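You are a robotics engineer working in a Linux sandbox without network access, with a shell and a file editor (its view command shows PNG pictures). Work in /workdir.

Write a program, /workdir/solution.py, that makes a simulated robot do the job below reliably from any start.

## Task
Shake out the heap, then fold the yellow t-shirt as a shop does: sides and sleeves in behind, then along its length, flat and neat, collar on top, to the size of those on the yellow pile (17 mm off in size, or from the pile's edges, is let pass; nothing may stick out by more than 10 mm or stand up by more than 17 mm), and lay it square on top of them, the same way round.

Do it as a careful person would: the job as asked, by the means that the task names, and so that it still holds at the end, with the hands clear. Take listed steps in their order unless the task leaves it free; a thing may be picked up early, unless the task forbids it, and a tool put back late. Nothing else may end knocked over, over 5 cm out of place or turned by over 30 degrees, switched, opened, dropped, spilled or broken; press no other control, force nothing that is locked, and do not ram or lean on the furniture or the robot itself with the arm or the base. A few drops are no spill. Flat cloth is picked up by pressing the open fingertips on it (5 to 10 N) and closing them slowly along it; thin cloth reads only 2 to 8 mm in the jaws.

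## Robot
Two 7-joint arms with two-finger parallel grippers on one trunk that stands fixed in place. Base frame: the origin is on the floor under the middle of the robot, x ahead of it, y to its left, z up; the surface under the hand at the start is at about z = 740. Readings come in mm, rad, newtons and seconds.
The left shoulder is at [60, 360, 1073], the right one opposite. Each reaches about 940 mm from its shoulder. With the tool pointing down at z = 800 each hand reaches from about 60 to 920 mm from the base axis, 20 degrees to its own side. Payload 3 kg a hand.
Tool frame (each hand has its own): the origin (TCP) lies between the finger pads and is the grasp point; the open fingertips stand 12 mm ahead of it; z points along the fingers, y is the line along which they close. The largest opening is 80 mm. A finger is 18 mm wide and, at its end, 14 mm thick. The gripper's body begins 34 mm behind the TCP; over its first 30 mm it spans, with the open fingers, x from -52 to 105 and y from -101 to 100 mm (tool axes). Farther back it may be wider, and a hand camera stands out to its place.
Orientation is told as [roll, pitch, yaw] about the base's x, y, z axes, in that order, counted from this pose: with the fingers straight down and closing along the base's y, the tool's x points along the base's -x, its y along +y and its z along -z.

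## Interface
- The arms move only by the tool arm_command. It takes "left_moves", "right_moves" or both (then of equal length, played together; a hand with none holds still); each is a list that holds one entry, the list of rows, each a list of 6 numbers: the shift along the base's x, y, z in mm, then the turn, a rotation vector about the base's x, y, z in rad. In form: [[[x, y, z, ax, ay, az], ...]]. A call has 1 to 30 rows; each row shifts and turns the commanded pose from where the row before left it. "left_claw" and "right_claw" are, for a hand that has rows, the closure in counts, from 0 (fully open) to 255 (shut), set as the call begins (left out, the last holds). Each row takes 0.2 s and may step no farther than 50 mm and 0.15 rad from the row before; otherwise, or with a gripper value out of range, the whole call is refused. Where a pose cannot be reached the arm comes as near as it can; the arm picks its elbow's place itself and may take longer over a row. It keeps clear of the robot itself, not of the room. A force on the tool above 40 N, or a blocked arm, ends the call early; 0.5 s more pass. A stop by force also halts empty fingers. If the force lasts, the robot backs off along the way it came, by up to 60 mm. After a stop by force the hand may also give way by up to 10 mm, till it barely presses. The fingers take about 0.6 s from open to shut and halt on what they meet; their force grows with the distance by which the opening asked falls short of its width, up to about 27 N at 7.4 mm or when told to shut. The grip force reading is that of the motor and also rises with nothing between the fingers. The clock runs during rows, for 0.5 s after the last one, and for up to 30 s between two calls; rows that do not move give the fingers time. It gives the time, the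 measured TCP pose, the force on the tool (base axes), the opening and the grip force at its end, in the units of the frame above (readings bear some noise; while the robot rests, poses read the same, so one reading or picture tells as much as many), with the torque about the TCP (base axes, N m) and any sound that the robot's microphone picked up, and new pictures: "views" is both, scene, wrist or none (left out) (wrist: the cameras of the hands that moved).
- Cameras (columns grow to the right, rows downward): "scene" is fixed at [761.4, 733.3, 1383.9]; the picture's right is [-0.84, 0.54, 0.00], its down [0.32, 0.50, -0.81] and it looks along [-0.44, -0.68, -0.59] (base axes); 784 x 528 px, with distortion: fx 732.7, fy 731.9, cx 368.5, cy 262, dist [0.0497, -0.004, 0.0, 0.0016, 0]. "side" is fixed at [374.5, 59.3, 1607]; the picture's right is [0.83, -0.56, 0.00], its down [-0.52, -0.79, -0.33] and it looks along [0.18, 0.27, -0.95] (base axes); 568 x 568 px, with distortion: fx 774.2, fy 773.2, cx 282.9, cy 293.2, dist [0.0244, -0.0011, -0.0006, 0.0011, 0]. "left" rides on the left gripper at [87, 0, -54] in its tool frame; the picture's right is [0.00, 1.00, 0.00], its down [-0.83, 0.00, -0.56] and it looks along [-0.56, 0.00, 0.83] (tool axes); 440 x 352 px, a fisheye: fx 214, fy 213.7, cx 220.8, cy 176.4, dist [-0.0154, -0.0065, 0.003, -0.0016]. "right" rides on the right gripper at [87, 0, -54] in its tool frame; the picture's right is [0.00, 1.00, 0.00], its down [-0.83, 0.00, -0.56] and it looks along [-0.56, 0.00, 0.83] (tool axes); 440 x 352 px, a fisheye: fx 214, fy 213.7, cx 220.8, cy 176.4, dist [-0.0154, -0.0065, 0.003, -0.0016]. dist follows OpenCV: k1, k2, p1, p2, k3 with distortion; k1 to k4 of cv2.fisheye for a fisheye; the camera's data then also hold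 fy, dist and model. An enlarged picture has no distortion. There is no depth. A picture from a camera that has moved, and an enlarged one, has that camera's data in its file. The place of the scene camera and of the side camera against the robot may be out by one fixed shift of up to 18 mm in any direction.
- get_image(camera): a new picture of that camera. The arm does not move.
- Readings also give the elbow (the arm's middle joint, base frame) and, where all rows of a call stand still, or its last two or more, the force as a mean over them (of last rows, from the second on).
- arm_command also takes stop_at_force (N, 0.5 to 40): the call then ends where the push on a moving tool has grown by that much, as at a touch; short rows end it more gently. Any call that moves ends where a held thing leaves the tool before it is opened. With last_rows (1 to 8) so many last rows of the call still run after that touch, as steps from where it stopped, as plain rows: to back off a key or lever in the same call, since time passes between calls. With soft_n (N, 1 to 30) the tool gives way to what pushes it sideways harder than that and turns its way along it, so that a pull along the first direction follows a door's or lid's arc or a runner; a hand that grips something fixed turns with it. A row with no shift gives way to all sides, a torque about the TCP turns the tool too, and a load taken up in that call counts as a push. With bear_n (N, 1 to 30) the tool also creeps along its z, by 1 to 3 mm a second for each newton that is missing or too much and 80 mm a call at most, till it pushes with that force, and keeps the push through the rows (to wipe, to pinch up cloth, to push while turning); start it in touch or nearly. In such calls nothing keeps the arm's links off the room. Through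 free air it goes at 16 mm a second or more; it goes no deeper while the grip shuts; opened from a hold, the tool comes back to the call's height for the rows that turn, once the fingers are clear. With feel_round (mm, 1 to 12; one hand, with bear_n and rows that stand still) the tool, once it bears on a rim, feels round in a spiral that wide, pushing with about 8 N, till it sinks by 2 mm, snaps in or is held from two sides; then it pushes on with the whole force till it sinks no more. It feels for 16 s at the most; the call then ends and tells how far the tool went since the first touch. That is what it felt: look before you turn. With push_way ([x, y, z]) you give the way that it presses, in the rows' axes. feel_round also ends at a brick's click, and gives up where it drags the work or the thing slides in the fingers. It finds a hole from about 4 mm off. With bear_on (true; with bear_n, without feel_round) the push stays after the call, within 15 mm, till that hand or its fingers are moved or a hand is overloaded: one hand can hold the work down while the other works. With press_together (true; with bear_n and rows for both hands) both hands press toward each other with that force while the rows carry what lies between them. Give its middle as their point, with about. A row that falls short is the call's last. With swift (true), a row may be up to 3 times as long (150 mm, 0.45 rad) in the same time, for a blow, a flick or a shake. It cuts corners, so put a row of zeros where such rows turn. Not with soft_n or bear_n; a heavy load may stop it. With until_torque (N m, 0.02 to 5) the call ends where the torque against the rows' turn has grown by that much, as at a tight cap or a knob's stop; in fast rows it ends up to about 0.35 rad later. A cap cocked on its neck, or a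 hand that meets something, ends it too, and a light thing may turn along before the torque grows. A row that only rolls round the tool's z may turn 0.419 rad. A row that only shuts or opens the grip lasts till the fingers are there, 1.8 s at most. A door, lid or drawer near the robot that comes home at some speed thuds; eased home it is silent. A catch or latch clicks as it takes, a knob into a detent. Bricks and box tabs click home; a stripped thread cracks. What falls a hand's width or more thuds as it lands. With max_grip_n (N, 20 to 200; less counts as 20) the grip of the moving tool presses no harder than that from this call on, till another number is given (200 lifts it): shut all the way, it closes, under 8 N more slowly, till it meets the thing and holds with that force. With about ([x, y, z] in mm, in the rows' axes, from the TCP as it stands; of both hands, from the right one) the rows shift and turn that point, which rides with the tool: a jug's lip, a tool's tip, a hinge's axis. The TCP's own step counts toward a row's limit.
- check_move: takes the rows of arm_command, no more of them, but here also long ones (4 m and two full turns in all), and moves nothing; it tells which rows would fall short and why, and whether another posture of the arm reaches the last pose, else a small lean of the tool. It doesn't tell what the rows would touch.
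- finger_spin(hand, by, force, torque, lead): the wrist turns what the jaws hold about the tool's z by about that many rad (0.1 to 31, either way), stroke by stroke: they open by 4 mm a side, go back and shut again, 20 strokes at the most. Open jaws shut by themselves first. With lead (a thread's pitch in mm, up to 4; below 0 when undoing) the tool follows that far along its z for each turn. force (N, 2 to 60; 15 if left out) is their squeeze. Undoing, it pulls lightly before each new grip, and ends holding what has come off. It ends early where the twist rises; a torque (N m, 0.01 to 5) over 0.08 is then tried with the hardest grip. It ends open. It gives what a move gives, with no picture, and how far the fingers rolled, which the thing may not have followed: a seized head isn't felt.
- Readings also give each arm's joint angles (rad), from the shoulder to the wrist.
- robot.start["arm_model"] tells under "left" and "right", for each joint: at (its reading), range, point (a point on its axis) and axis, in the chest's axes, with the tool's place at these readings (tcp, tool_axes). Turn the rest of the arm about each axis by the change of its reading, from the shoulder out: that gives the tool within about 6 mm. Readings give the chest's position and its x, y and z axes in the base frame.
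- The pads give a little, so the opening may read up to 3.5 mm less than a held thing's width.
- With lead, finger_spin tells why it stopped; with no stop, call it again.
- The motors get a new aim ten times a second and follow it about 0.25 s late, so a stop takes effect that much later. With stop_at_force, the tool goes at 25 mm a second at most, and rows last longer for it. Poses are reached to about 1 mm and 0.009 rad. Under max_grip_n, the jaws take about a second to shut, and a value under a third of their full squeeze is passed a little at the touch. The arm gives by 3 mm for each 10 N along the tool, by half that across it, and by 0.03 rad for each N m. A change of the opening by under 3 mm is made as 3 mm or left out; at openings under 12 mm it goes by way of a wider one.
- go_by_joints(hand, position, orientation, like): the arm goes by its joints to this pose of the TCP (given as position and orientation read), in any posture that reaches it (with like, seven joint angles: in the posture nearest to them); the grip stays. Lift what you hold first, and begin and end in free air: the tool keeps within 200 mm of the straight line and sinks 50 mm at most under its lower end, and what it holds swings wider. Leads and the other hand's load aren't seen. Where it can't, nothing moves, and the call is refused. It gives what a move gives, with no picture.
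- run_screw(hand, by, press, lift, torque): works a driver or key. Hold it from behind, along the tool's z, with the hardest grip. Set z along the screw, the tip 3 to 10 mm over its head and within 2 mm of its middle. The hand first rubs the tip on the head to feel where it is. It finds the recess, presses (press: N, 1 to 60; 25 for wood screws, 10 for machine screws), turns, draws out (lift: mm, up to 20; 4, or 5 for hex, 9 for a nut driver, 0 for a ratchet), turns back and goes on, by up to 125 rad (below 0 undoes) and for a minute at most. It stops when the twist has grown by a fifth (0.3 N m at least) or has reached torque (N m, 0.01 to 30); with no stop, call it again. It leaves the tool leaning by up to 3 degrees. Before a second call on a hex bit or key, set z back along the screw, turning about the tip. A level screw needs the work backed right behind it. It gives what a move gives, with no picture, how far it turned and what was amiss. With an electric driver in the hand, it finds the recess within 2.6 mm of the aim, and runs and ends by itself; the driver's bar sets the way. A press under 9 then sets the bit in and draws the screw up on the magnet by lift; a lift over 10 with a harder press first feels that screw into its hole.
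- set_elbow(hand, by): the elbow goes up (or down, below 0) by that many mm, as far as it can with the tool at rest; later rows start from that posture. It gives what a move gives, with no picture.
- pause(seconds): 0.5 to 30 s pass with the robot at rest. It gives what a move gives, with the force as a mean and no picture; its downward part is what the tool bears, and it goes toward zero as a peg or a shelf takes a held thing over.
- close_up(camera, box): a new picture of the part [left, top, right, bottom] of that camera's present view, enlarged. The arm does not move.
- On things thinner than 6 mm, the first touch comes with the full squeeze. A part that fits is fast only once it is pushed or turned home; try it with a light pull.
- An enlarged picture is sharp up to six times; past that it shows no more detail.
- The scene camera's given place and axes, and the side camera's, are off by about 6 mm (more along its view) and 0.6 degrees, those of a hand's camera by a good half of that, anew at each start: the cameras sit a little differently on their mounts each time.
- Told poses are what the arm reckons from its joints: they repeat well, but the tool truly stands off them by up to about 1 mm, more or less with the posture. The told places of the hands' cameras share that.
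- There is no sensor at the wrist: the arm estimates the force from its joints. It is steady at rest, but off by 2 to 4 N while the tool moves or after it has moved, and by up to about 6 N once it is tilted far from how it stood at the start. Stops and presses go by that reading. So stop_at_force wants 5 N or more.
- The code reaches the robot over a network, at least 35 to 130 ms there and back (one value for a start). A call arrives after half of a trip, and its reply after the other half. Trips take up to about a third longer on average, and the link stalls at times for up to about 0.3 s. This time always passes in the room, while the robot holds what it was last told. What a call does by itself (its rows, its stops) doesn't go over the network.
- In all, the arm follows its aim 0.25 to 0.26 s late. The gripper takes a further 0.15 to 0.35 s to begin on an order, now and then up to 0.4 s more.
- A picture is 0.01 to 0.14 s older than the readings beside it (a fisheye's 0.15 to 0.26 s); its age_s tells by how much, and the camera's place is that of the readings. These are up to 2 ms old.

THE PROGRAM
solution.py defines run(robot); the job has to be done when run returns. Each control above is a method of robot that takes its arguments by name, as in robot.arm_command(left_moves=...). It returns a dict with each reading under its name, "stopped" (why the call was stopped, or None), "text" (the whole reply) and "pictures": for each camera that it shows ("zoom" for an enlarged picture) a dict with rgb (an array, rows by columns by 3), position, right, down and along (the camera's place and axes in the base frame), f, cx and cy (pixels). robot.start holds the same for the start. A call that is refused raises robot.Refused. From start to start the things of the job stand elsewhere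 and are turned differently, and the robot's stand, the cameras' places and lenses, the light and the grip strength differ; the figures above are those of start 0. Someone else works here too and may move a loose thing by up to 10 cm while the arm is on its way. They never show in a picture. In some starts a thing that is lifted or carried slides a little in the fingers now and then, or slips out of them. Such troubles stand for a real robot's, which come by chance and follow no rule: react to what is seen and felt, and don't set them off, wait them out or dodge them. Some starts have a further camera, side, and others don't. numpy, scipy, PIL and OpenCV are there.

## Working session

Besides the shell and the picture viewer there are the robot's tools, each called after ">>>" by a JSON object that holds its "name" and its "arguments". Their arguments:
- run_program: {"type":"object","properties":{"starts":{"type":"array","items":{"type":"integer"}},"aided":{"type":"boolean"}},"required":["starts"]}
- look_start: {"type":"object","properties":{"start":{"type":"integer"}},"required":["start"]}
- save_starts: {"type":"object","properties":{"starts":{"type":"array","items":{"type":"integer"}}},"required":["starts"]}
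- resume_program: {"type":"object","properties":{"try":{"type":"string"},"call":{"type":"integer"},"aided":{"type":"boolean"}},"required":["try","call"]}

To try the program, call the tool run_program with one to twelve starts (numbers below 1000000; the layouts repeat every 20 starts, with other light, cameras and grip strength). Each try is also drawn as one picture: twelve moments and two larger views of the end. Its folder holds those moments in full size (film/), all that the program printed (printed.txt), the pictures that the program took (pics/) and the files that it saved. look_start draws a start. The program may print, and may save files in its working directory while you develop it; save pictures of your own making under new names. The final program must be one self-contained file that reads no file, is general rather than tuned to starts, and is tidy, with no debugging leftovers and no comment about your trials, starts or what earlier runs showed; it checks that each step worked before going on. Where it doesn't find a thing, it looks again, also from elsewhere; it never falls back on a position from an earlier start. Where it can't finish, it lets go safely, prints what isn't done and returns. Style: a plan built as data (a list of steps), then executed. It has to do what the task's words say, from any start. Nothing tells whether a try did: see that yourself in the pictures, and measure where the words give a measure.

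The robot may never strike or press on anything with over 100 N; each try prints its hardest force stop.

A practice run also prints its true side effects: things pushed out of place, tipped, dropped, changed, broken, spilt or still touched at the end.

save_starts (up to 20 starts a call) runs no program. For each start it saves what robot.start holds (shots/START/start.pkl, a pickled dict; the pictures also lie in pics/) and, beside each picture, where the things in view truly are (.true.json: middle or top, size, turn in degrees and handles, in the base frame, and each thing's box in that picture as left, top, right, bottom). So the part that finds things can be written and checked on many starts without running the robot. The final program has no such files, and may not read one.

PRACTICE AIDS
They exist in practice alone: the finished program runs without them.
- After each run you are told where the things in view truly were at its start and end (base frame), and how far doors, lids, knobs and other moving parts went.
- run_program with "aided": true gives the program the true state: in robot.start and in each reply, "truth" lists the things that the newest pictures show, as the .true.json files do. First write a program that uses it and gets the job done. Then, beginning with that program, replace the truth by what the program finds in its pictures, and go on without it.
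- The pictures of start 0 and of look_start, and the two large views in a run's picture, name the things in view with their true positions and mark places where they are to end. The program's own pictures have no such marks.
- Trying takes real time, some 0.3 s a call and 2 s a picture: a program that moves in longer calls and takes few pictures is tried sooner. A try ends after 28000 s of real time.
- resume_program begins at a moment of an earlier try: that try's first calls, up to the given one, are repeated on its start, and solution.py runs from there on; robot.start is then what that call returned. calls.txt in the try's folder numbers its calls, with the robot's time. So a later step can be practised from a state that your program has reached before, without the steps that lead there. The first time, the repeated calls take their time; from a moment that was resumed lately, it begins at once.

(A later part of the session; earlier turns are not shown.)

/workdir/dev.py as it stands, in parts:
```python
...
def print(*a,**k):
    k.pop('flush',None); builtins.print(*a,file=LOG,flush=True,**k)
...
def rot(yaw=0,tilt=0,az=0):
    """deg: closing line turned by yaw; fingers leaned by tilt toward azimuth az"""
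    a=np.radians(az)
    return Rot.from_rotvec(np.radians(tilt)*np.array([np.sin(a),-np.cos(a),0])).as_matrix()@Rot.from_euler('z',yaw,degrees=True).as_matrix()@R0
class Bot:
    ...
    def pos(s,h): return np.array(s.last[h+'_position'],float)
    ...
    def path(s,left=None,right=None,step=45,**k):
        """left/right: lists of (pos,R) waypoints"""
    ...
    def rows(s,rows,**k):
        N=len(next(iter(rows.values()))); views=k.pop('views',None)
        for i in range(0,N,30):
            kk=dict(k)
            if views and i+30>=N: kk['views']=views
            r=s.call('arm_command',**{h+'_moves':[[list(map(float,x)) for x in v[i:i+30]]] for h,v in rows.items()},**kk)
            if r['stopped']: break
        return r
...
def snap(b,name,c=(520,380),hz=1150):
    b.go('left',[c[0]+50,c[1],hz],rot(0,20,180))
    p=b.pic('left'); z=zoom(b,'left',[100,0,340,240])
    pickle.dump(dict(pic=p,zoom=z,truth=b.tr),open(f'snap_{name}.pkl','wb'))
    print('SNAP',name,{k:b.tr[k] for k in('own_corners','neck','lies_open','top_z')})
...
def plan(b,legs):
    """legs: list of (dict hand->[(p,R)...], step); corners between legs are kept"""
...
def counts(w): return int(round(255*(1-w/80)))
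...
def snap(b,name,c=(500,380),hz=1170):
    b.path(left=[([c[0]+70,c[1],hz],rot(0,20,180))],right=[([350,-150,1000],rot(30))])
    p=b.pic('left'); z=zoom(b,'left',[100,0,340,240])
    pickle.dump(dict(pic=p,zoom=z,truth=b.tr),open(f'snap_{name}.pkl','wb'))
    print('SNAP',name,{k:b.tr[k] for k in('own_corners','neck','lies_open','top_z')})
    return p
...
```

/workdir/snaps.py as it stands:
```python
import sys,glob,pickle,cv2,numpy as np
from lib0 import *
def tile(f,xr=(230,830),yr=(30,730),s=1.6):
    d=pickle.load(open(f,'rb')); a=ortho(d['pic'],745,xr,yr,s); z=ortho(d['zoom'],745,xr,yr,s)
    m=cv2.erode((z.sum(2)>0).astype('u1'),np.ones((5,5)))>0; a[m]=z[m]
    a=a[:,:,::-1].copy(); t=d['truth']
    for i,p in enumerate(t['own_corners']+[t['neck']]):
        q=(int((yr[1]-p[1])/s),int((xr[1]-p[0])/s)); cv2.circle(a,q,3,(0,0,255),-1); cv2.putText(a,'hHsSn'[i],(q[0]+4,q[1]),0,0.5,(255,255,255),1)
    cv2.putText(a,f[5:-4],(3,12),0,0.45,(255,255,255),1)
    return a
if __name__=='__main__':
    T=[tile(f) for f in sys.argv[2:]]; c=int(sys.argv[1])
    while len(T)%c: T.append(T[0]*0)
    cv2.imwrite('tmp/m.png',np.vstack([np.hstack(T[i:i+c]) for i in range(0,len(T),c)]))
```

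```bash
cd /workdir; grep -H "stop=[a-z]\|stretch\|HEM" runs/006*/log.txt | cut -c6-250 | sed 's/arm_command//; s/the force on the tool//'; python3 snaps.py 4 runs/006_start*/snap_2.pkl; cp tmp/m.png tmp/m1.png; python3 snaps.py 4 runs/006_start*/snap_[34].pkl
```

```text
006_start0/log.txt:[16  48.4s] t=31.8 stop=stopped in row 9 (left hand):  changed by as much | l [379.9, 636.1, 1198.6] [0.002, 0.004, -1.568] F[1.9, -5.1, 0.0] o5.3 g27.1 | r [379.2, 183.3, 1199.3] [0.005, 0.002,
006_start0/log.txt:stretch 387.4408987042479 452.8010821541839
006_start0/log.txt:[26  12.4s] t=55.1 stop=stopped in row 7 (right hand):  changed by as muc | l [380.4, 488.6, 1199.5] [0.0, 0.0, -1.571] F[0.2, -3.3, 0.0] o3.7 g26.5 | r [379.9, 181.9, 1200.3] [-0.001, 0.002, 1.
006_start0/log.txt:stretch 271.79494298909344 306.70145092581487
006_start0/log.txt:HEM
006_start1/log.txt:[16  5.6s] t=30.9 stop=stopped in row 1 (left hand):  passed its limit a | l [528.4, 611.2, 752.9] [-0.001, 0.002, -1.944] F[0.3, -0.4, 1.2] o50.4 g0.0 | r [374.1, 217.7, 752.9] [0.0, 0.002, 1.1
006_start1/log.txt:stretch 423.7860514965791 493.80126569299114
006_start1/log.txt:[27  16.0s] t=58.5 stop=stopped in row 1 (left hand):  passed its limit a | l [620.8, 205.6, 753.0] [-0.002, -0.004, -2.944] F[-2.7, 1.1, 5.8] o5.7 g5.8 | r [309.9, 145.8, 754.7] [0.009, -0.004,
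006_start1/log.txt:stretch 315.8165517296731 383.50032594510265
006_start1/log.txt:[40  12.1s] t=95.3 stop=stopped in row 7 (left hand):  changed by as much | l [379.6, 492.6, 1196.9] [-0.002, -0.003, -1.566] F[1.0, -4.6, -1.8] o4.6 g21.5 | r [378.7, 176.6, 1196.7] [0.002, 0.0
006_start1/log.txt:stretch 276.41727958112943 316.0013449338467
006_start1/log.txt:HEM
006_start10/log.txt:stretch 418.499083611313 487.10059535993173
006_start10/log.txt:stretch 265.70040081735806 394.3770150503196
006_start17/log.txt:[16  13.0s] t=30.1 stop=stopped in row 1 (right hand):  passed its limit  | l [522.6, 616.0, 753.2] [0.002, 0.007, -1.794] F[0.2, -0.1, -0.2] o3.2 g25.3 | r [436.4, 239.7, 752.2] [0.0, -0.002, 
006_start17/log.txt:stretch 387.09165752209145 456.80087565590327
006_start17/log.txt:stretch 282.94986506144454 401.10818989394875
006_start2/log.txt:stretch 410.8215024274363 481.00270269510963
006_start2/log.txt:stretch 424.52431073305337 492.9013897322668
006_start3/log.txt:[16  11.6s] t=30.1 stop=stopped in row 1 (left hand):  passed its limit a | l [512.2, 613.0, 752.6] [0.002, 0.005, -1.92] F[-0.6, 0.7, 0.1] o41.2 g0.4 | r [368.8, 217.4, 754.2] [-0.005, -0.011, 
006_start3/log.txt:stretch 420.2877757279355 490.90040741478305
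006_start3/log.txt:[25  7.1s] t=54.0 stop=stopped in row 20 (left hand): the arm was blocked (arm near the other | l [594.5, 231.3, 929.3] [0.115, 0.037, 2.459] F[1.2, -1.3, 0.4] o55.9 g0.0 | r [324.5, 116.0, 891.7] [-0.003, -0.002, 0
006_start3/log.txt:stretch 285.6201001538342 301.2163508178134
006_start3/log.txt:[30  2.3s] t=62.1 stop=stopped in row 3 (left hand): the arm was blocked (arm near the other  | l [603.8, 244.8, 881.2] [0.117, 0.035, 2.468] F[0.2, -1.0, 0.2] o0.0 g24.2 | r [321.6, 151.4, 866.4] [-0.004, 0.001, 0.
006_start3/log.txt:[32  1.6s] t=65.5 stop=stopped in row 2 (left hand): the arm was blocked (arm near the other  | l [579.8, 264.1, 897.2] [0.112, 0.023, 2.612] F[0.7, 0.1, 0.4] o79.8 g0.0 | r [311.0, 161.7, 890.1] [-0.003, 0.0, 0.248
006_start4/log.txt:[16  37.7s] t=34.3 stop=stopped in row 9 (left hand):  changed by as much | l [381.3, 619.5, 1199.5] [-0.002, -0.002, -1.574] F[1.8, -3.3, -0.5] o4.1 g40.4 | r [381.1, 201.7, 1197.5] [0.005, 0.0
006_start4/log.txt:stretch 358.58407274235174 417.80483482123566
006_start4/log.txt:stretch 279.4282211284327 413.5863875903075
006_start5/log.txt:[6  13.4s] t=8.9 stop=stopped in row 1 (left hand):  passed its limit a | l [511.6, 340.4, 752.4] [0.002, 0.0, -1.129] F[-2.1, -1.3, 1.1] o35.7 g0.1
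006_start5/log.txt:stretch 195.93695253427134 263.90558917916087
006_start5/log.txt:stretch 254.8342574790343 334.10360668511197
006_start6/log.txt:[16  24.4s] t=34.5 stop=stopped in row 8 (right hand):  changed by as muc | l [382.3, 635.4, 1199.7] [-0.004, -0.002, -1.576] F[0.5, -3.7, -1.8] o3.2 g29.9 | r [379.5, 182.7, 1196.5] [-0.002, 0.
006_start6/log.txt:stretch 410.10511207737346 452.71996863403314
006_start6/log.txt:stretch 252.30241556168593 401.6992158319456
006_start7/log.txt:[16  12.4s] t=27.8 stop=stopped in row 1 (right hand):  passed its limit  | l [512.2, 629.6, 752.5] [0.0, 0.0, -1.836] F[-0.4, 0.4, 2.2] o3.1 g37.9 | r [420.3, 277.5, 752.2] [0.001, -0.002, 1.31
006_start7/log.txt:stretch 365.3640040241565 434.90056334753126
006_start7/log.txt:stretch 327.2863950489321 407.7885481471984
006_start8/log.txt:stretch 408.9354014134875 479.1002609057941
006_start8/log.txt:stretch 435.86264247762625 504.300495736421
006_start8/log.txt:stretch 292.87054175620244 321.6027984952868
006_start8/log.txt:HEM
006_start9/log.txt:[6  19.7s] t=9.0 stop=stopped in row 1 (left hand):  passed its limit a | l [606.4, 172.1, 752.4] [-0.002, 0.0, -1.7] F[-0.5, -0.7, 0.3] o6.4 g0.3
006_start9/log.txt:[18  23.9s] t=39.7 stop=stopped in row 9 (right hand):  changed by as muc | l [379.7, 639.1, 1197.4] [-0.004, 0.002, -1.578] F[-1.6, -4.2, -0.2] o6.0 g27.6 | r [381.0, 181.3, 1197.2] [0.0, 0.002
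006_start9/log.txt:stretch 392.9084231987491 457.8018894674857
006_start9/log.txt:stretch 375.21765296236447 444.8082395819575
```

View /workdir/tmp/m1.png

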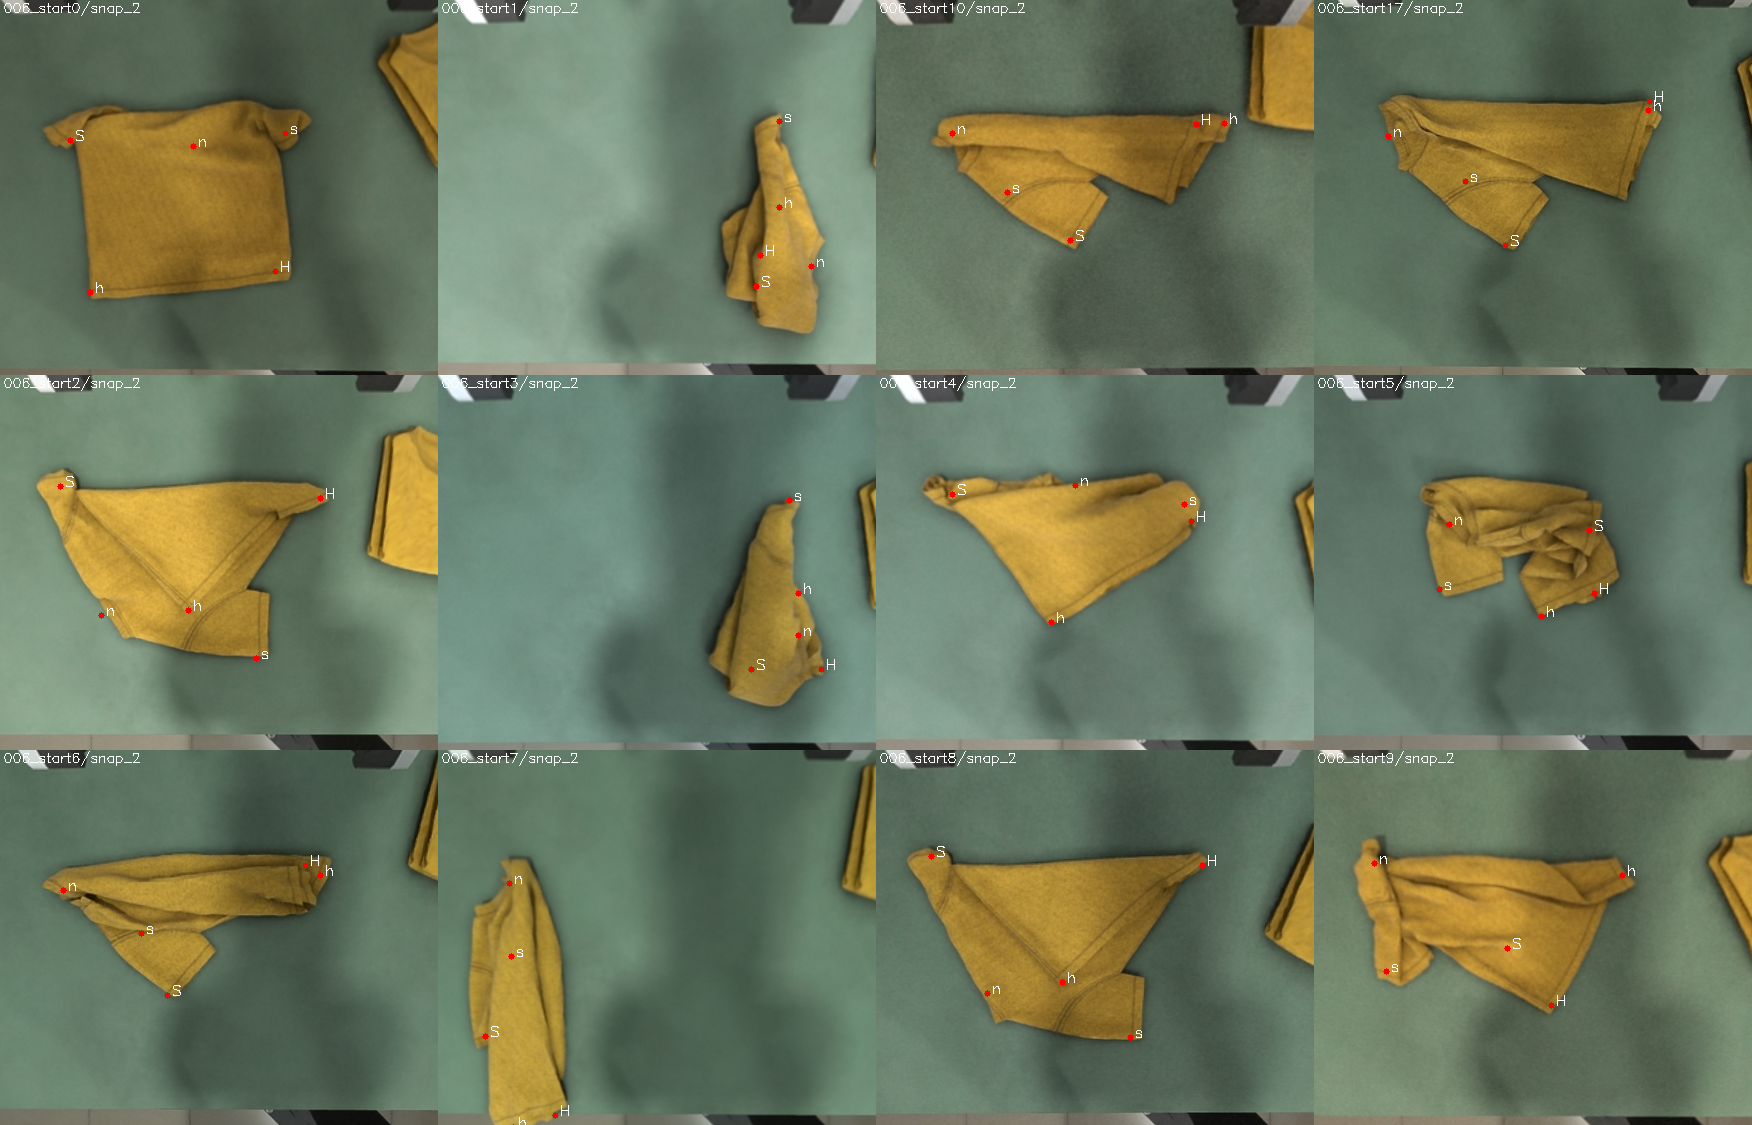

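View /workdir/tmp/m.png

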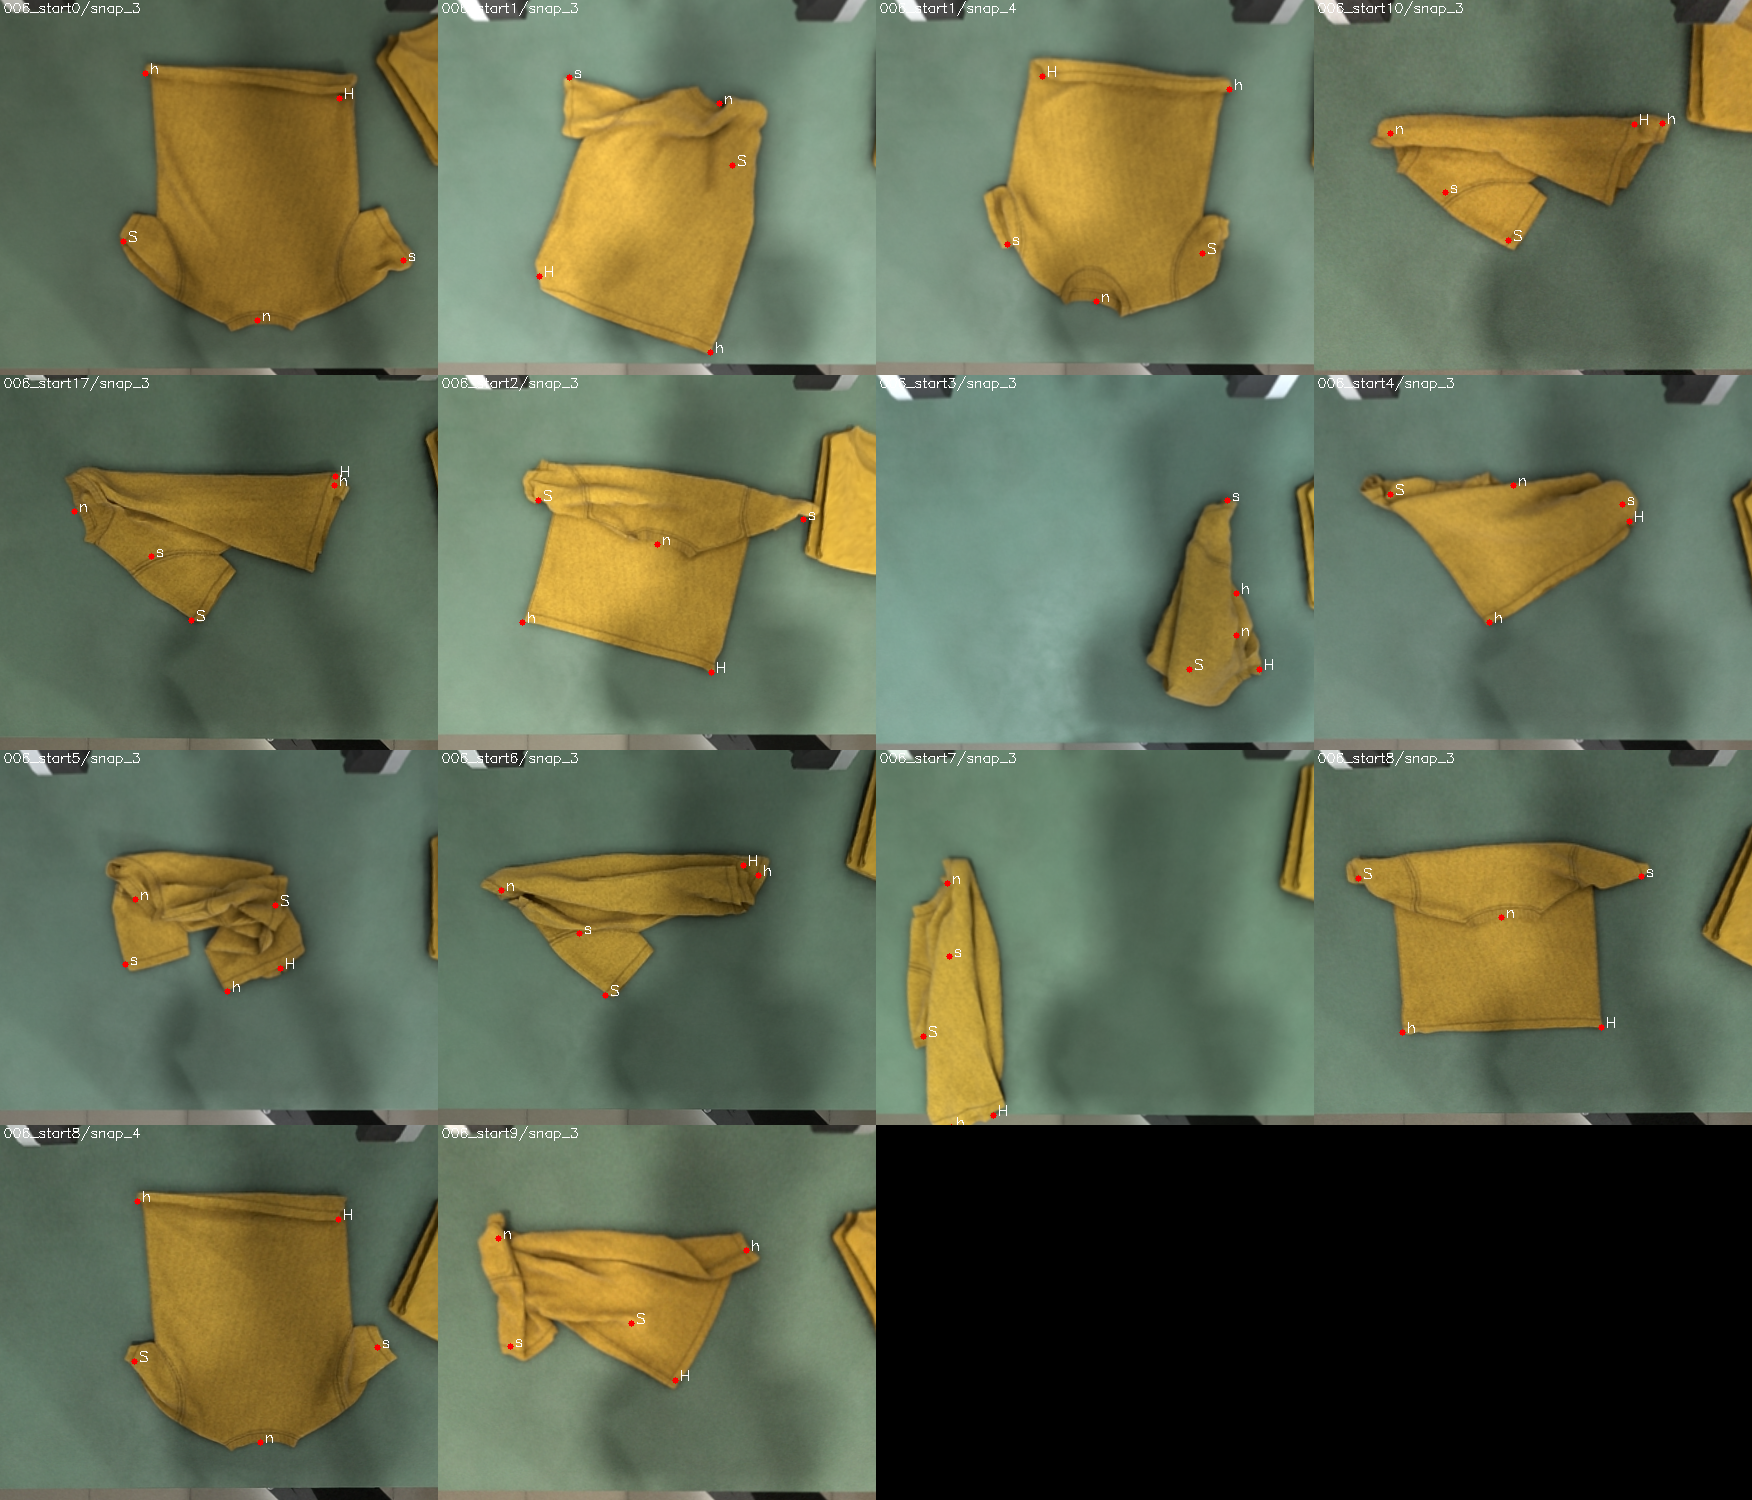

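```bash
cd /workdir; sed -n '24,30p' runs/006_start10/log.txt | cut -c1-260; sed -n '24,28p' runs/006_start4/log.txt | cut -c1-260; echo; sed -n '1,36p' runs/006_start0/log.txt | cut -c1-230
```

```text
[21 get_image 1.4s] t=48.7 stop=
[22 close_up 1.1s] t=48.7 stop=
SNAP 2 {'own_corners': [[633.0, 173.0, 742.0], [631.0, 217.0, 769.0], [522.0, 519.0, 741.0], [445.0, 419.0, 741.0]], 'neck': [616.0, 608.0, 742.0], 'lies_open': 0.41, 'top_z': 779.0}
[23 arm_command 5.4s] t=53.0 stop= | l [617.2, 603.0, 879.0] [-0.019, 0.012, -2.154] F[-0.2, 0.7, 0.5] o56.0 g0.1 | r [435.1, 354.2, 876.1] [-0.003, -0.002, 0.822] F[0.2, -0.3, 0.3] o55.8 g0.0
[24 arm_command 2.4s] t=54.5 stop= | l [617.2, 603.2, 878.9] [-0.021, 0.012, -2.152] F[-0.7, 0.8, 1.2] o0.0 g24.6 | r [435.0, 354.4, 876.1] [-0.003, -0.002, 0.822] F[1.5, 0.1, -1.2] o0.0 g24.0
[25 arm_command 1.5s] t=55.6 stop= | l [619.4, 613.5, 865.9] [-0.021, 0.012, -2.152] F[-0.2, 0.6, 2.7] o0.0 g23.9 | r [435.3, 354.6, 875.1] [-0.003, -0.002, 0.822] F[1.8, 1.3, 0.5] o0.0 g23.9
[26 arm_command 3.0s] t=58.0 stop= | l [619.8, 658.2, 865.3] [-0.021, 0.01, -2.152] F[-0.7, -1.5, 0.1] o0.0 g24.7 | r [435.5, 309.7, 876.0] [-0.003, -0.002, 0.822] F[0.6, 2.3, 1.4] o0.0 g24.1
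[21 get_image 1.3s] t=49.3 stop=
[22 close_up 0.8s] t=49.3 stop=
SNAP 2 {'own_corners': [[434.0, 449.0, 752.0], [596.0, 226.0, 742.0], [623.0, 237.0, 749.0], [639.0, 608.0, 754.0]], 'neck': [654.0, 411.0, 743.0], 'lies_open': 0.41, 'top_z': 783.0}
[23 arm_command 5.2s] t=54.4 stop= | l [639.8, 605.8, 895.0] [-0.043, 0.021, -2.119] F[1.5, -0.1, -0.1] o56.0 g0.1 | r [433.0, 355.4, 880.3] [-0.005, 0.0, 0.726] F[-1.1, -0.4, 1.0] o55.8 g0.0
[24 arm_command 1.8s] t=56.0 stop= | l [639.4, 605.4, 896.3] [-0.043, 0.021, -2.117] F[0.8, 0.0, 0.2] o0.0 g28.0 | r [433.0, 355.5, 880.4] [-0.005, 0.0, 0.726] F[-1.0, -0.4, 0.9] o0.0 g30.9

[1 arm_command 2.1s] t=1.8 stop= | l [570.0, 380.3, 1169.5] [0.002, 0.342, 0.003] F[2.1, 1.1, 0.2] o80.0 g0.1 | r [349.6, -150.0, 999.1] [0.001, 0.0, 0.527] F[-0.1, 1.1, 0.2] o80.0 g0.1
[2 get_image 1.2s] t=1.8 stop=
[3 close_up 0.8s] t=1.8 stop=
SNAP 0 {'own_corners': [[605.0, 256.0, 741.0], [572.0, 305.0, 741.0], [550.0, 339.0, 742.0], [645.0, 184.0, 741.0]], 'neck': [599.0, 369.0, 743.0], 'lies_open': 0.25, 'top_z': 816.0}
[4 arm_command 11.5s] t=5.0 stop= | l [671.5, 161.7, 754.4] [-0.004, 0.003, -0.946] F[0.6, 1.0, 0.7] o56.1 g0.0
[5 arm_command 30.7s] t=6.9 stop= | l [671.4, 161.9, 754.4] [-0.002, 0.005, -0.944] F[0.4, 1.2, 0.8] o3.4 g27.1
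[6 arm_command 48.7s] t=10.0 stop= | l [479.1, 280.6, 1289.6] [-0.003, 0.005, -0.944] F[1.5, -0.9, -0.7] o3.4 g26.5
[7 arm_command 15.2s] t=11.4 stop= | l [479.5, 281.0, 1289.7] [-0.003, 0.003, -0.944] F[0.0, 0.2, -0.9] o3.4 g27.0
[8 arm_command 45.1s] t=15.3 stop= | l [519.6, 609.9, 764.6] [0.0, 0.007, -0.946] F[2.0, 0.3, 1.1] o3.7 g26.7
[9 arm_command 23.7s] t=17.6 stop= | l [519.3, 609.6, 861.1] [0.002, 0.007, -0.946] F[0.6, -0.2, -0.5] o80.0 g0.0
[10 arm_command 2.5s] t=19.9 stop= | l [570.1, 380.5, 1168.7] [-0.002, 0.346, 0.002] F[0.0, 0.1, -1.1] o80.0 g0.1 | r [351.1, -149.3, 1000.5] [0.0, 0.002, 0.525] F[0.5, -0.6, 1.9] o80.0 g0.0
[11 get_image 1.2s] t=19.9 stop=
[12 close_up 0.8s] t=19.9 stop=
SNAP 1 {'own_corners': [[441.0, 489.0, 742.0], [479.0, 314.0, 741.0], [474.0, 287.0, 741.0], [457.0, 616.0, 754.0]], 'neck': [592.0, 427.0, 742.0], 'lies_open': 0.4, 'top_z': 775.0}
[13 arm_command 9.1s] t=23.8 stop= | l [470.8, 640.6, 755.4] [0.001, 0.0, -1.639] F[1.1, -0.4, 1.1] o56.1 g0.1 | r [446.8, 255.0, 755.8] [0.0, -0.007, 1.508] F[-0.3, 0.0, 5.0] o56.1 g0.1
[14 arm_command 28.7s] t=26.4 stop= | l [470.9, 640.1, 755.3] [0.003, -0.002, -1.64] F[0.0, 0.0, -0.2] o5.3 g27.4 | r [447.1, 254.8, 755.6] [-0.006, -0.006, 1.506] F[-0.3, -0.8, 5.5] o5.0 g27.0
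[15 arm_command 38.8s] t=29.1 stop= | l [379.6, 593.7, 1199.9] [0.002, 0.007, -1.566] F[1.0, 0.3, -0.3] o5.3 g26.8 | r [379.6, 225.7, 1198.7] [0.007, 0.004, 1.57] F[-1.5, 0.9, 0.8] o5.0 g27.2
[16 arm_command 48.4s] t=31.8 stop=stopped in row 9 (left hand): the force on the tool changed by as much | l [379.9, 636.1, 1198.6] [0.002, 0.004, -1.568] F[1.9, -5.1, 0.0] o5.3 g27.1 | r [379.2, 183.3, 1199.3] [0.005, 0.002, 1.5
stretch 387.4408987042479 452.8010821541839
[17 arm_command 32.9s] t=34.5 stop= | l [379.5, 630.4, 1198.9] [0.004, 0.005, -1.568] F[2.6, -2.2, 0.5] o5.3 g27.1 | r [381.5, 188.3, 1198.9] [0.005, 0.004, 1.57] F[1.1, 1.4, -1.2] o5.0 g27.0
[18 arm_command 57.8s] t=38.4 stop= | l [620.2, 629.9, 795.9] [-0.007, 0.0, -1.571] F[1.4, -0.9, 1.2] o5.3 g26.4 | r [617.8, 190.3, 795.8] [0.003, -0.21, 1.571] F[0.2, 1.9, -0.4] o4.7 g26.4
[19 arm_command 18.6s] t=40.7 stop= | l [625.1, 630.8, 875.9] [-0.005, 0.0, -1.572] F[0.2, 0.1, 0.8] o80.0 g0.1 | r [623.5, 189.1, 875.2] [-0.003, -0.213, 1.571] F[-0.3, 0.1, -0.1] o80.0 g0.1
[20 arm_command 3.8s] t=43.7 stop= | l [570.3, 380.0, 1169.4] [0.0, 0.349, 0.002] F[0.4, 1.5, 0.2] o80.0 g0.1 | r [349.8, -149.6, 999.6] [0.004, -0.003, 0.527] F[1.8, 0.9, -1.0] o80.0 g0.1
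[21 get_image 1.0s] t=43.7 stop=
[22 close_up 0.8s] t=43.7 stop=
SNAP 2 {'own_corners': [[362.0, 585.0, 752.0], [395.0, 289.0, 747.0], [617.0, 274.0, 747.0], [605.0, 617.0, 771.0]], 'neck': [596.0, 420.0, 742.0], 'lies_open': 0.64, 'top_z': 780.0}
[23 arm_command 7.4s] t=47.4 stop= | l [375.3, 572.7, 755.2] [0.0, -0.004, -1.456] F[0.6, 0.7, 0.5] o55.8 g0.1 | r [406.7, 302.5, 754.7] [0.0, 0.0, 1.684] F[-0.6, 0.1, 5.1] o56.1 g0.3
[24 arm_command 18.8s] t=49.5 stop= | l [375.1, 572.6, 755.3] [0.003, -0.003, -1.456] F[0.9, 0.1, -0.7] o3.7 g26.7 | r [407.2, 302.6, 754.9] [0.001, -0.002, 1.684] F[0.1, 0.3, 4.0] o3.7 g26.2
[25 arm_command 21.0s] t=53.0 stop= | l [380.0, 461.0, 1199.8] [0.0, 0.004, -1.571] F[0.3, 0.9, -1.3] o3.7 g27.4 | r [380.2, 209.5, 1199.5] [0.0, 0.006, 1.569] F[1.7, -1.0, 0.5] o3.4 g25.9
[26 arm_command 12.4s] t=55.1 stop=stopped in row 7 (right hand): the force on the tool changed by as muc | l [380.4, 488.6, 1199.5] [0.0, 0.0, -1.571] F[0.2, -3.3, 0.0] o3.7 g26.5 | r [379.9, 181.9, 1200.3] [-0.001, 0.002, 1.569]
stretch 271.79494298909344 306.70145092581487
[27 arm_command 15.8s] t=57.8 stop= | l [381.0, 483.1, 1198.8] [0.0, 0.002, -1.571] F[2.1, -1.7, -0.2] o3.7 g26.6 | r [381.2, 186.7, 1199.3] [-0.002, 0.005, 1.569] F[1.5, 2.6, 0.3] o3.4 g26.8
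[28 arm_command 31.0s] t=62.5 stop= | l [699.0, 482.0, 795.2] [-0.004, 0.002, -1.571] F[1.1, -1.5, 0.8] o3.7 g27.3 | r [681.9, 187.6, 804.8] [0.002, -0.203, 1.572] F[-0.8, 1.4, -0.2] o3.7 g26.5
[29 arm_command 12.7s] t=65.0 stop= | l [703.9, 482.6, 876.0] [-0.004, 0.002, -1.569] F[0.6, 1.2, 0.6] o80.0 g0.0 | r [687.2, 187.3, 884.3] [0.002, -0.201, 1.574] F[0.2, -0.2, 0.5] o79.7 g0.1
HEM
[30 arm_command 3.5s] t=69.1 stop= | l [570.6, 380.3, 1169.6] [0.003, 0.349, -0.002] F[1.3, 1.6, 0.0] o80.0 g0.0 | r [349.5, -149.7, 999.2] [0.0, -0.005, 0.522] F[0.8, 1.1, 0.2] o79.7 g0.1
```

```bash
cd /workdir; python3 -c "
import snaps,cv2,numpy as np
T=[snaps.tile(f,(270,750),(50,610),0.8) for f in ['runs/006_start0/snap_3.pkl','runs/006_start1/snap_4.pkl']]
cv2.imwrite('tmp/m.png',np.hstack(T))"
```

```text
(no output)
```

View /workdir/tmp/m.png

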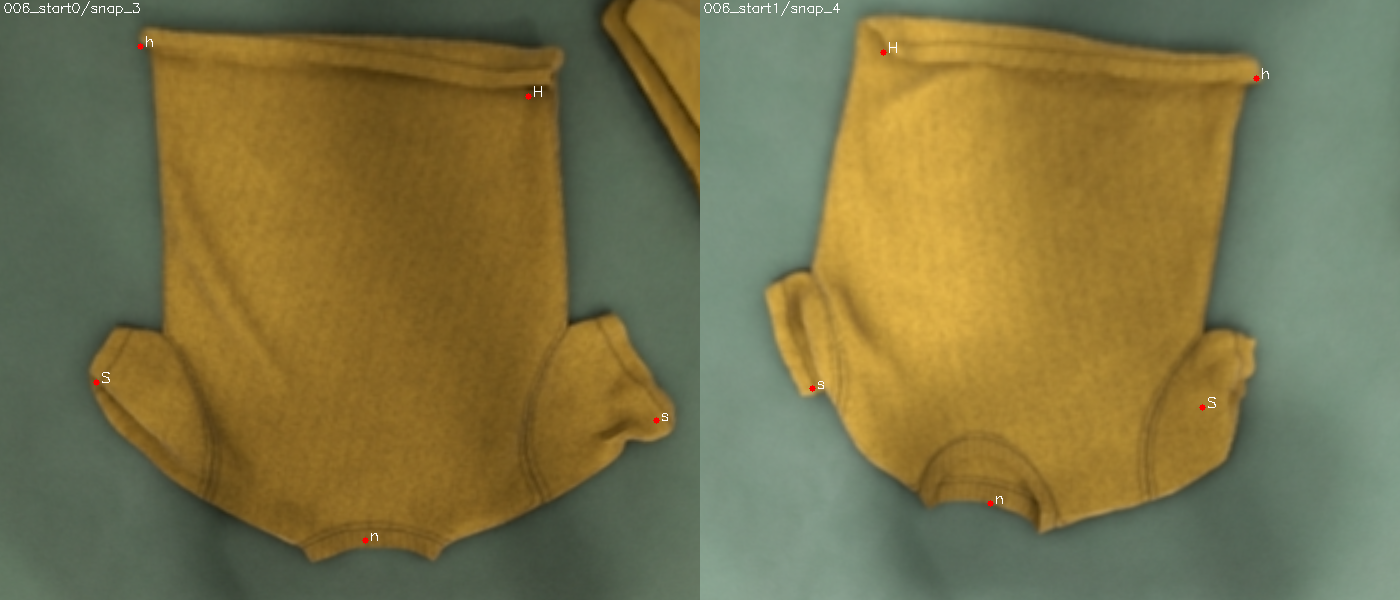

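```bash
cd /workdir; cat >> dev.py <<'EOF'
def grab(b,G,w,z=754.3,hover=830):
    hs=list(G); op={h+'_claw':counts(w) for h in hs}
    b.rows(plan(b,[({h:[([*p,max(hover,z+50)],R)] for h,(p,R) in G.items()},48),({h:[([*p,z+14],R)] for h,(p,R) in G.items()},40),({h:[([*p,z],R)] for h,(p,R) in G.items()},8)]),**op)
    b.rows({h:[[0]*6] for h in hs},**{h+'_claw':255 for h in hs})
def arc(a,e,z0,z1,peak,n=10):
    a=np.array(a,float);e=np.array(e,float)
    return [[*(a+(e-a)*(1-np.cos(t))/2),z0+(z1-z0)*t/np.pi+peak*np.sin(t)] for t in np.linspace(0,np.pi,n+1)[1:]]
def drop(b,hs,w=36,up=60):
    b.rows({h:[[0]*6,[0,0,up/2,0,0,0],[0,0,up/2,0,0,0]] for h in hs},**{h+'_claw':counts(w) for h in hs})
def fold(b,h,a,e,R,w,peak,z0=754.3,z1=764,step=30):
    grab(b,{h:(a,R)},w,z0)
    b.rows(plan(b,[({h:[(p,None) for p in arc(a,e,z0,z1,peak)]},step)]))
    drop(b,[h])
EOF
cat > exp.py <<'EOF'
def run(robot):
    b=Bot(robot)
    fold(b,'left',(462,112),(452,338),rot(-15),36,75)
    snap(b,'1',hz=1100)
    fold(b,'left',(690,172),(686,292),rot(0),36,40)
    snap(b,'2',hz=1100)
    fold(b,'left',(452,526),(460,312),rot(0),36,70,z1=770)
    fold(b,'left',(700,482),(704,368),rot(0),36,40)
    snap(b,'3',hz=1100)
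EOF
cat dev.py exp.py > solution.py
```

```text
(no output)
```

>>> {"name": "resume_program", "arguments": {"try": "006_start0", "call": 32, "aided": true}}

```text
start 0: the program ran to its end; ended at 111 s after 25 calls; force stops 0; side effects: none; picture: runs/007_start0/film.png
truly, at the start (base frame, mm): yellow t-shirt middle [595.0, 261.0, 767.0], its own corners (two of the hem, then the upper outer ends) [[605.0, 256.0, 741.0], [572.0, 305.0, 741.0], [550.0, 339.0, 742.0], [645.0, 184.0, 741.0]], the middle of its top edge [599.0, 369.0, 743.0], 25% lying open; folded yellow t-shirt middle [695.0, 14.0, 771.0], turned -60.0 degrees
truly, at the end (base frame, mm): yellow t-shirt middle [517.0, 326.0, 749.0], its own corners (two of the hem, then the upper outer ends) [[747.0, 400.0, 756.0], [649.0, 191.0, 768.0], [441.0, 326.0, 751.0], [456.0, 323.0, 765.0]], the middle of its top edge [320.0, 325.0, 742.0], 51% lying open; folded yellow t-shirt middle [695.0, 14.0, 771.0], turned -60.0 degrees
```

```bash
cd /workdir; cat > sn.py <<'EOF'
import snaps,cv2,numpy as np,sys,glob,os
run=sorted(glob.glob('runs/*'))[-1] if len(sys.argv)<2 or sys.argv[1]=='-' else glob.glob('runs/'+sys.argv[1]+'*')[0]
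a=[float(x) for x in sys.argv[2:]] or [260,770,50,600,1.1]
T=[snaps.tile(f,(a[0],a[1]),(a[2],a[3]),a[4]) for f in sorted(glob.glob(run+'/snap_*.pkl'))]
c=min(4,len(T))
while len(T)%c: T.append(T[0]*0)
cv2.imwrite('tmp/m.png',np.vstack([np.hstack(T[i:i+c]) for i in range(0,len(T),c)]))
os.system(f"grep -v 'get_image\\|close_up' {run}/log.txt | sed 's/arm_command//; s/stop= //' | cut -c1-200")
EOF
python3 sn.py
```

```text
[1  5.1s] t=72.6 | l [461.3, 111.7, 754.7] [-0.004, 0.002, -0.26] F[0.7, 0.6, 3.5] o35.6 g0.0
[2  10.0s] t=74.5 | l [461.0, 110.7, 755.2] [-0.004, 0.002, -0.26] F[0.4, 1.3, 0.6] o3.1 g26.8
[3  17.1s] t=77.2 | l [451.7, 338.0, 763.6] [-0.004, 0.0, -0.26] F[1.6, 0.2, 0.2] o3.1 g27.4
[4  9.0s] t=78.7 | l [451.7, 338.2, 822.7] [-0.002, 0.0, -0.262] F[1.0, 0.7, -2.2] o36.0 g0.1
[5  7.9s] t=81.4 | l [570.1, 380.8, 1100.5] [-0.004, 0.346, 0.0] F[0.0, 0.6, 0.7] o36.0 g0.0 | r [349.8, -149.8, 1000.1] [-0.003, 0.002, 0.522] F[0.4, 0.4, 0.3] o79.7 g0.2
SNAP 1 {'own_corners': [[709.0, 488.0, 756.0], [641.0, 195.0, 767.0], [440.0, 324.0, 769.0], [444.0, 533.0, 741.0]], 'neck': [319.0, 312.0, 742.0], 'lies_open': 0.68, 'top_z': 773.0}
[8  3.8s] t=85.2 | l [689.8, 171.2, 754.3] [-0.003, 0.002, 0.0] F[1.5, -0.3, 1.9] o36.0 g0.0
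[9  1.5s] t=86.6 | l [689.8, 171.2, 754.4] [-0.003, 0.002, 0.0] F[1.5, -0.1, 1.9] o0.0 g20.6
[10  4.5s] t=88.3 | l [686.3, 291.2, 764.9] [-0.005, 0.0, 0.0] F[-0.6, -0.4, 0.9] o0.0 g20.8
[11  6.2s] t=89.8 | l [686.1, 291.7, 823.8] [0.0, 0.004, 0.0] F[0.0, -0.2, -0.8] o36.0 g0.0
[12  3.3s] t=92.6 | l [570.2, 379.4, 1100.7] [0.002, 0.349, 0.0] F[1.2, -0.7, 1.5] o36.0 g0.2 | r [350.1, -151.3, 1000.1] [-0.003, 0.002, 0.522] F[0.9, -0.6, -0.1] o79.7 g0.1
SNAP 2 {'own_corners': [[711.0, 486.0, 756.0], [657.0, 187.0, 770.0], [440.0, 324.0, 769.0], [444.0, 533.0, 741.0]], 'neck': [319.0, 312.0, 742.0], 'lies_open': 0.68, 'top_z': 770.0}
[15  5.3s] t=95.4 | l [452.6, 526.3, 755.8] [-0.007, -0.003, 0.0] F[-0.4, 1.5, 5.3] o36.0 g0.0
[16  7.4s] t=96.6 | l [452.3, 526.2, 755.8] [-0.009, -0.007, 0.0] F[0.6, 0.8, 5.5] o3.7 g26.3
[17  16.6s] t=99.1 | l [459.0, 311.4, 767.8] [-0.002, -0.002, 0.0] F[1.8, 0.1, 0.8] o3.7 g27.3
[18  11.6s] t=101.4 | l [460.0, 311.5, 828.3] [-0.002, -0.002, 0.0] F[-0.4, 0.6, -0.4] o35.6 g0.0
[19  2.2s] t=104.2 | l [701.3, 482.6, 754.3] [-0.002, -0.002, 0.0] F[1.5, 0.7, 1.0] o35.6 g0.1
[20  1.2s] t=106.1 | l [700.5, 482.9, 753.9] [-0.002, -0.002, 0.0] F[0.8, -0.4, 1.2] o0.0 g21.8
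[21  4.1s] t=107.8 | l [703.2, 368.5, 764.7] [-0.002, -0.002, 0.0] F[2.0, 0.9, 0.0] o0.0 g21.0
[22  7.8s] t=109.4 | l [703.2, 367.7, 823.4] [-0.002, 0.0, 0.0] F[1.8, -0.1, -0.2] o36.0 g0.1
[23  3.8s] t=111.3 | l [569.8, 380.8, 1100.9] [0.0, 0.344, -0.002] F[2.3, 0.6, -0.3] o36.0 g0.0 | r [350.5, -149.5, 1000.1] [0.0, -0.005, 0.522] F[0.5, -1.2, 0.8] o79.7 g0.1
SNAP 3 {'own_corners': [[747.0, 400.0, 756.0], [649.0, 191.0, 768.0], [441.0, 326.0, 751.0], [456.0, 323.0, 765.0]], 'neck': [320.0, 325.0, 742.0], 'lies_open': 0.51, 'top_z': 783.0}
```

View /workdir/tmp/m.png

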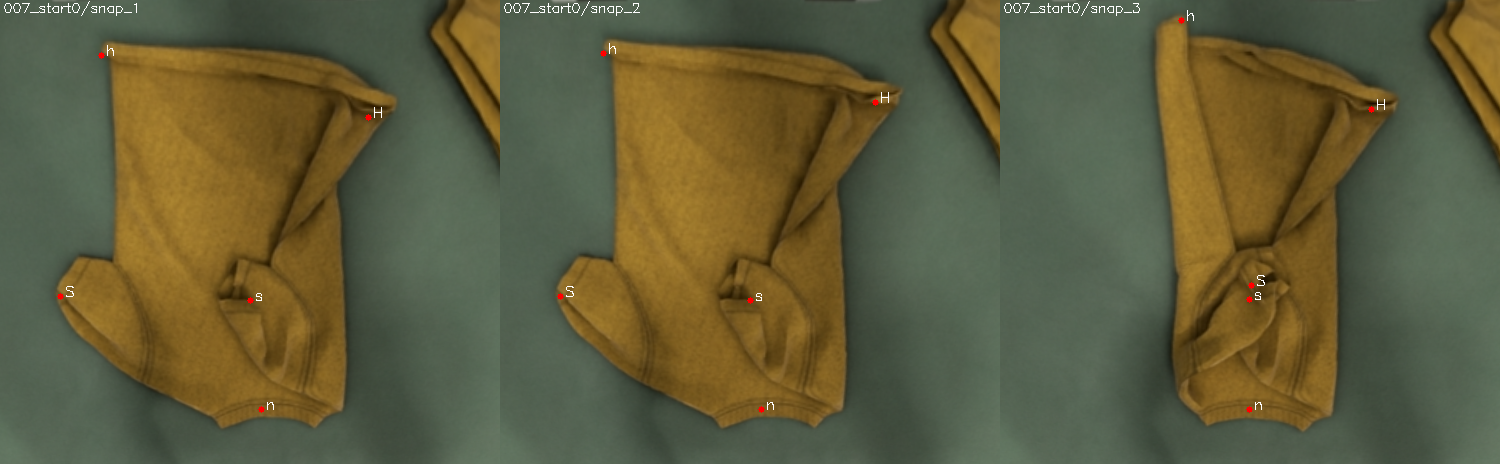

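```bash
cd /workdir; cat >> dev.py <<'EOF'
def Rx(a): return Rot.from_euler('x',a,degrees=True).as_matrix()
def Ry(a): return Rot.from_euler('y',a,degrees=True).as_matrix()
def check(b,G):
    k={}
    for h,W in G.items():
        cur=(b.pos(h),b.R(h)); rows=[]
        for p,R in W:
            p=np.array(p,float); rows.append(np.r_[p-cur[0],Rot.from_matrix(R@cur[1].T).as_rotvec()].tolist()); cur=(p,R)
        k[h+'_moves']=[rows]
    return b.r.check_move(**k)
EOF
cat > exp.py <<'EOF'
def run(robot):
    b=Bot(robot)
    b.path(left=[([500,500,950],rot(-90))],right=[([500,100,950],rot(90))])
    first=True
    for (x,y,z,fw) in [(310,380,756,0),(310,330,756,0),(570,380,756,0),(570,330,756,0),(330,380,960,0),(620,0,800,0),(830,30,800,15)]:
        for lean in (0,8,15,22):
            out=[]
            for sep in (110,130,150,170,200):
                r=check(b,{'left':[([x,y+sep/2,z],Ry(-fw)@Rx(-lean)@rot(-90))],'right':[([x,y-sep/2,z],Ry(-fw)@Rx(lean)@rot(90))]})
                if first or (sep==200 and lean==15 and x==310 and y==380): print({k:v for k,v in r.items()}); first=False
                t=r['text']; out.append('ok' if 'short' not in t and 'near' not in t else ('N' if 'near' in t else 'S'))
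            print(x,y,z,'lean',lean,out)
EOF
cat dev.py exp.py > solution.py
```

```text
(no output)
```

>>> {"name": "run_program", "arguments": {"starts": [0]}}

```text
start 0: the program ran to its end; ended at 8 s after 141 calls; force stops 0; side effects: none; picture: runs/008_start0/film.png
truly, at the start (base frame, mm): yellow t-shirt middle [595.0, 261.0, 767.0], its own corners (two of the hem, then the upper outer ends) [[605.0, 256.0, 741.0], [572.0, 305.0, 741.0], [550.0, 339.0, 742.0], [645.0, 184.0, 741.0]], the middle of its top edge [599.0, 369.0, 743.0], 25% lying open; folded yellow t-shirt middle [695.0, 14.0, 771.0], turned -60.0 degrees
truly, at the end (base frame, mm): yellow t-shirt middle [595.0, 261.0, 767.0], its own corners (two of the hem, then the upper outer ends) [[605.0, 256.0, 741.0], [572.0, 305.0, 741.0], [550.0, 339.0, 742.0], [645.0, 184.0, 741.0]], the middle of its top edge [599.0, 369.0, 743.0], 25% lying open; folded yellow t-shirt middle [695.0, 14.0, 771.0], turned -60.0 degrees; folded yellow t-shirt middle [701.0, 18.0, 750.0], turned -62.0 degrees
```

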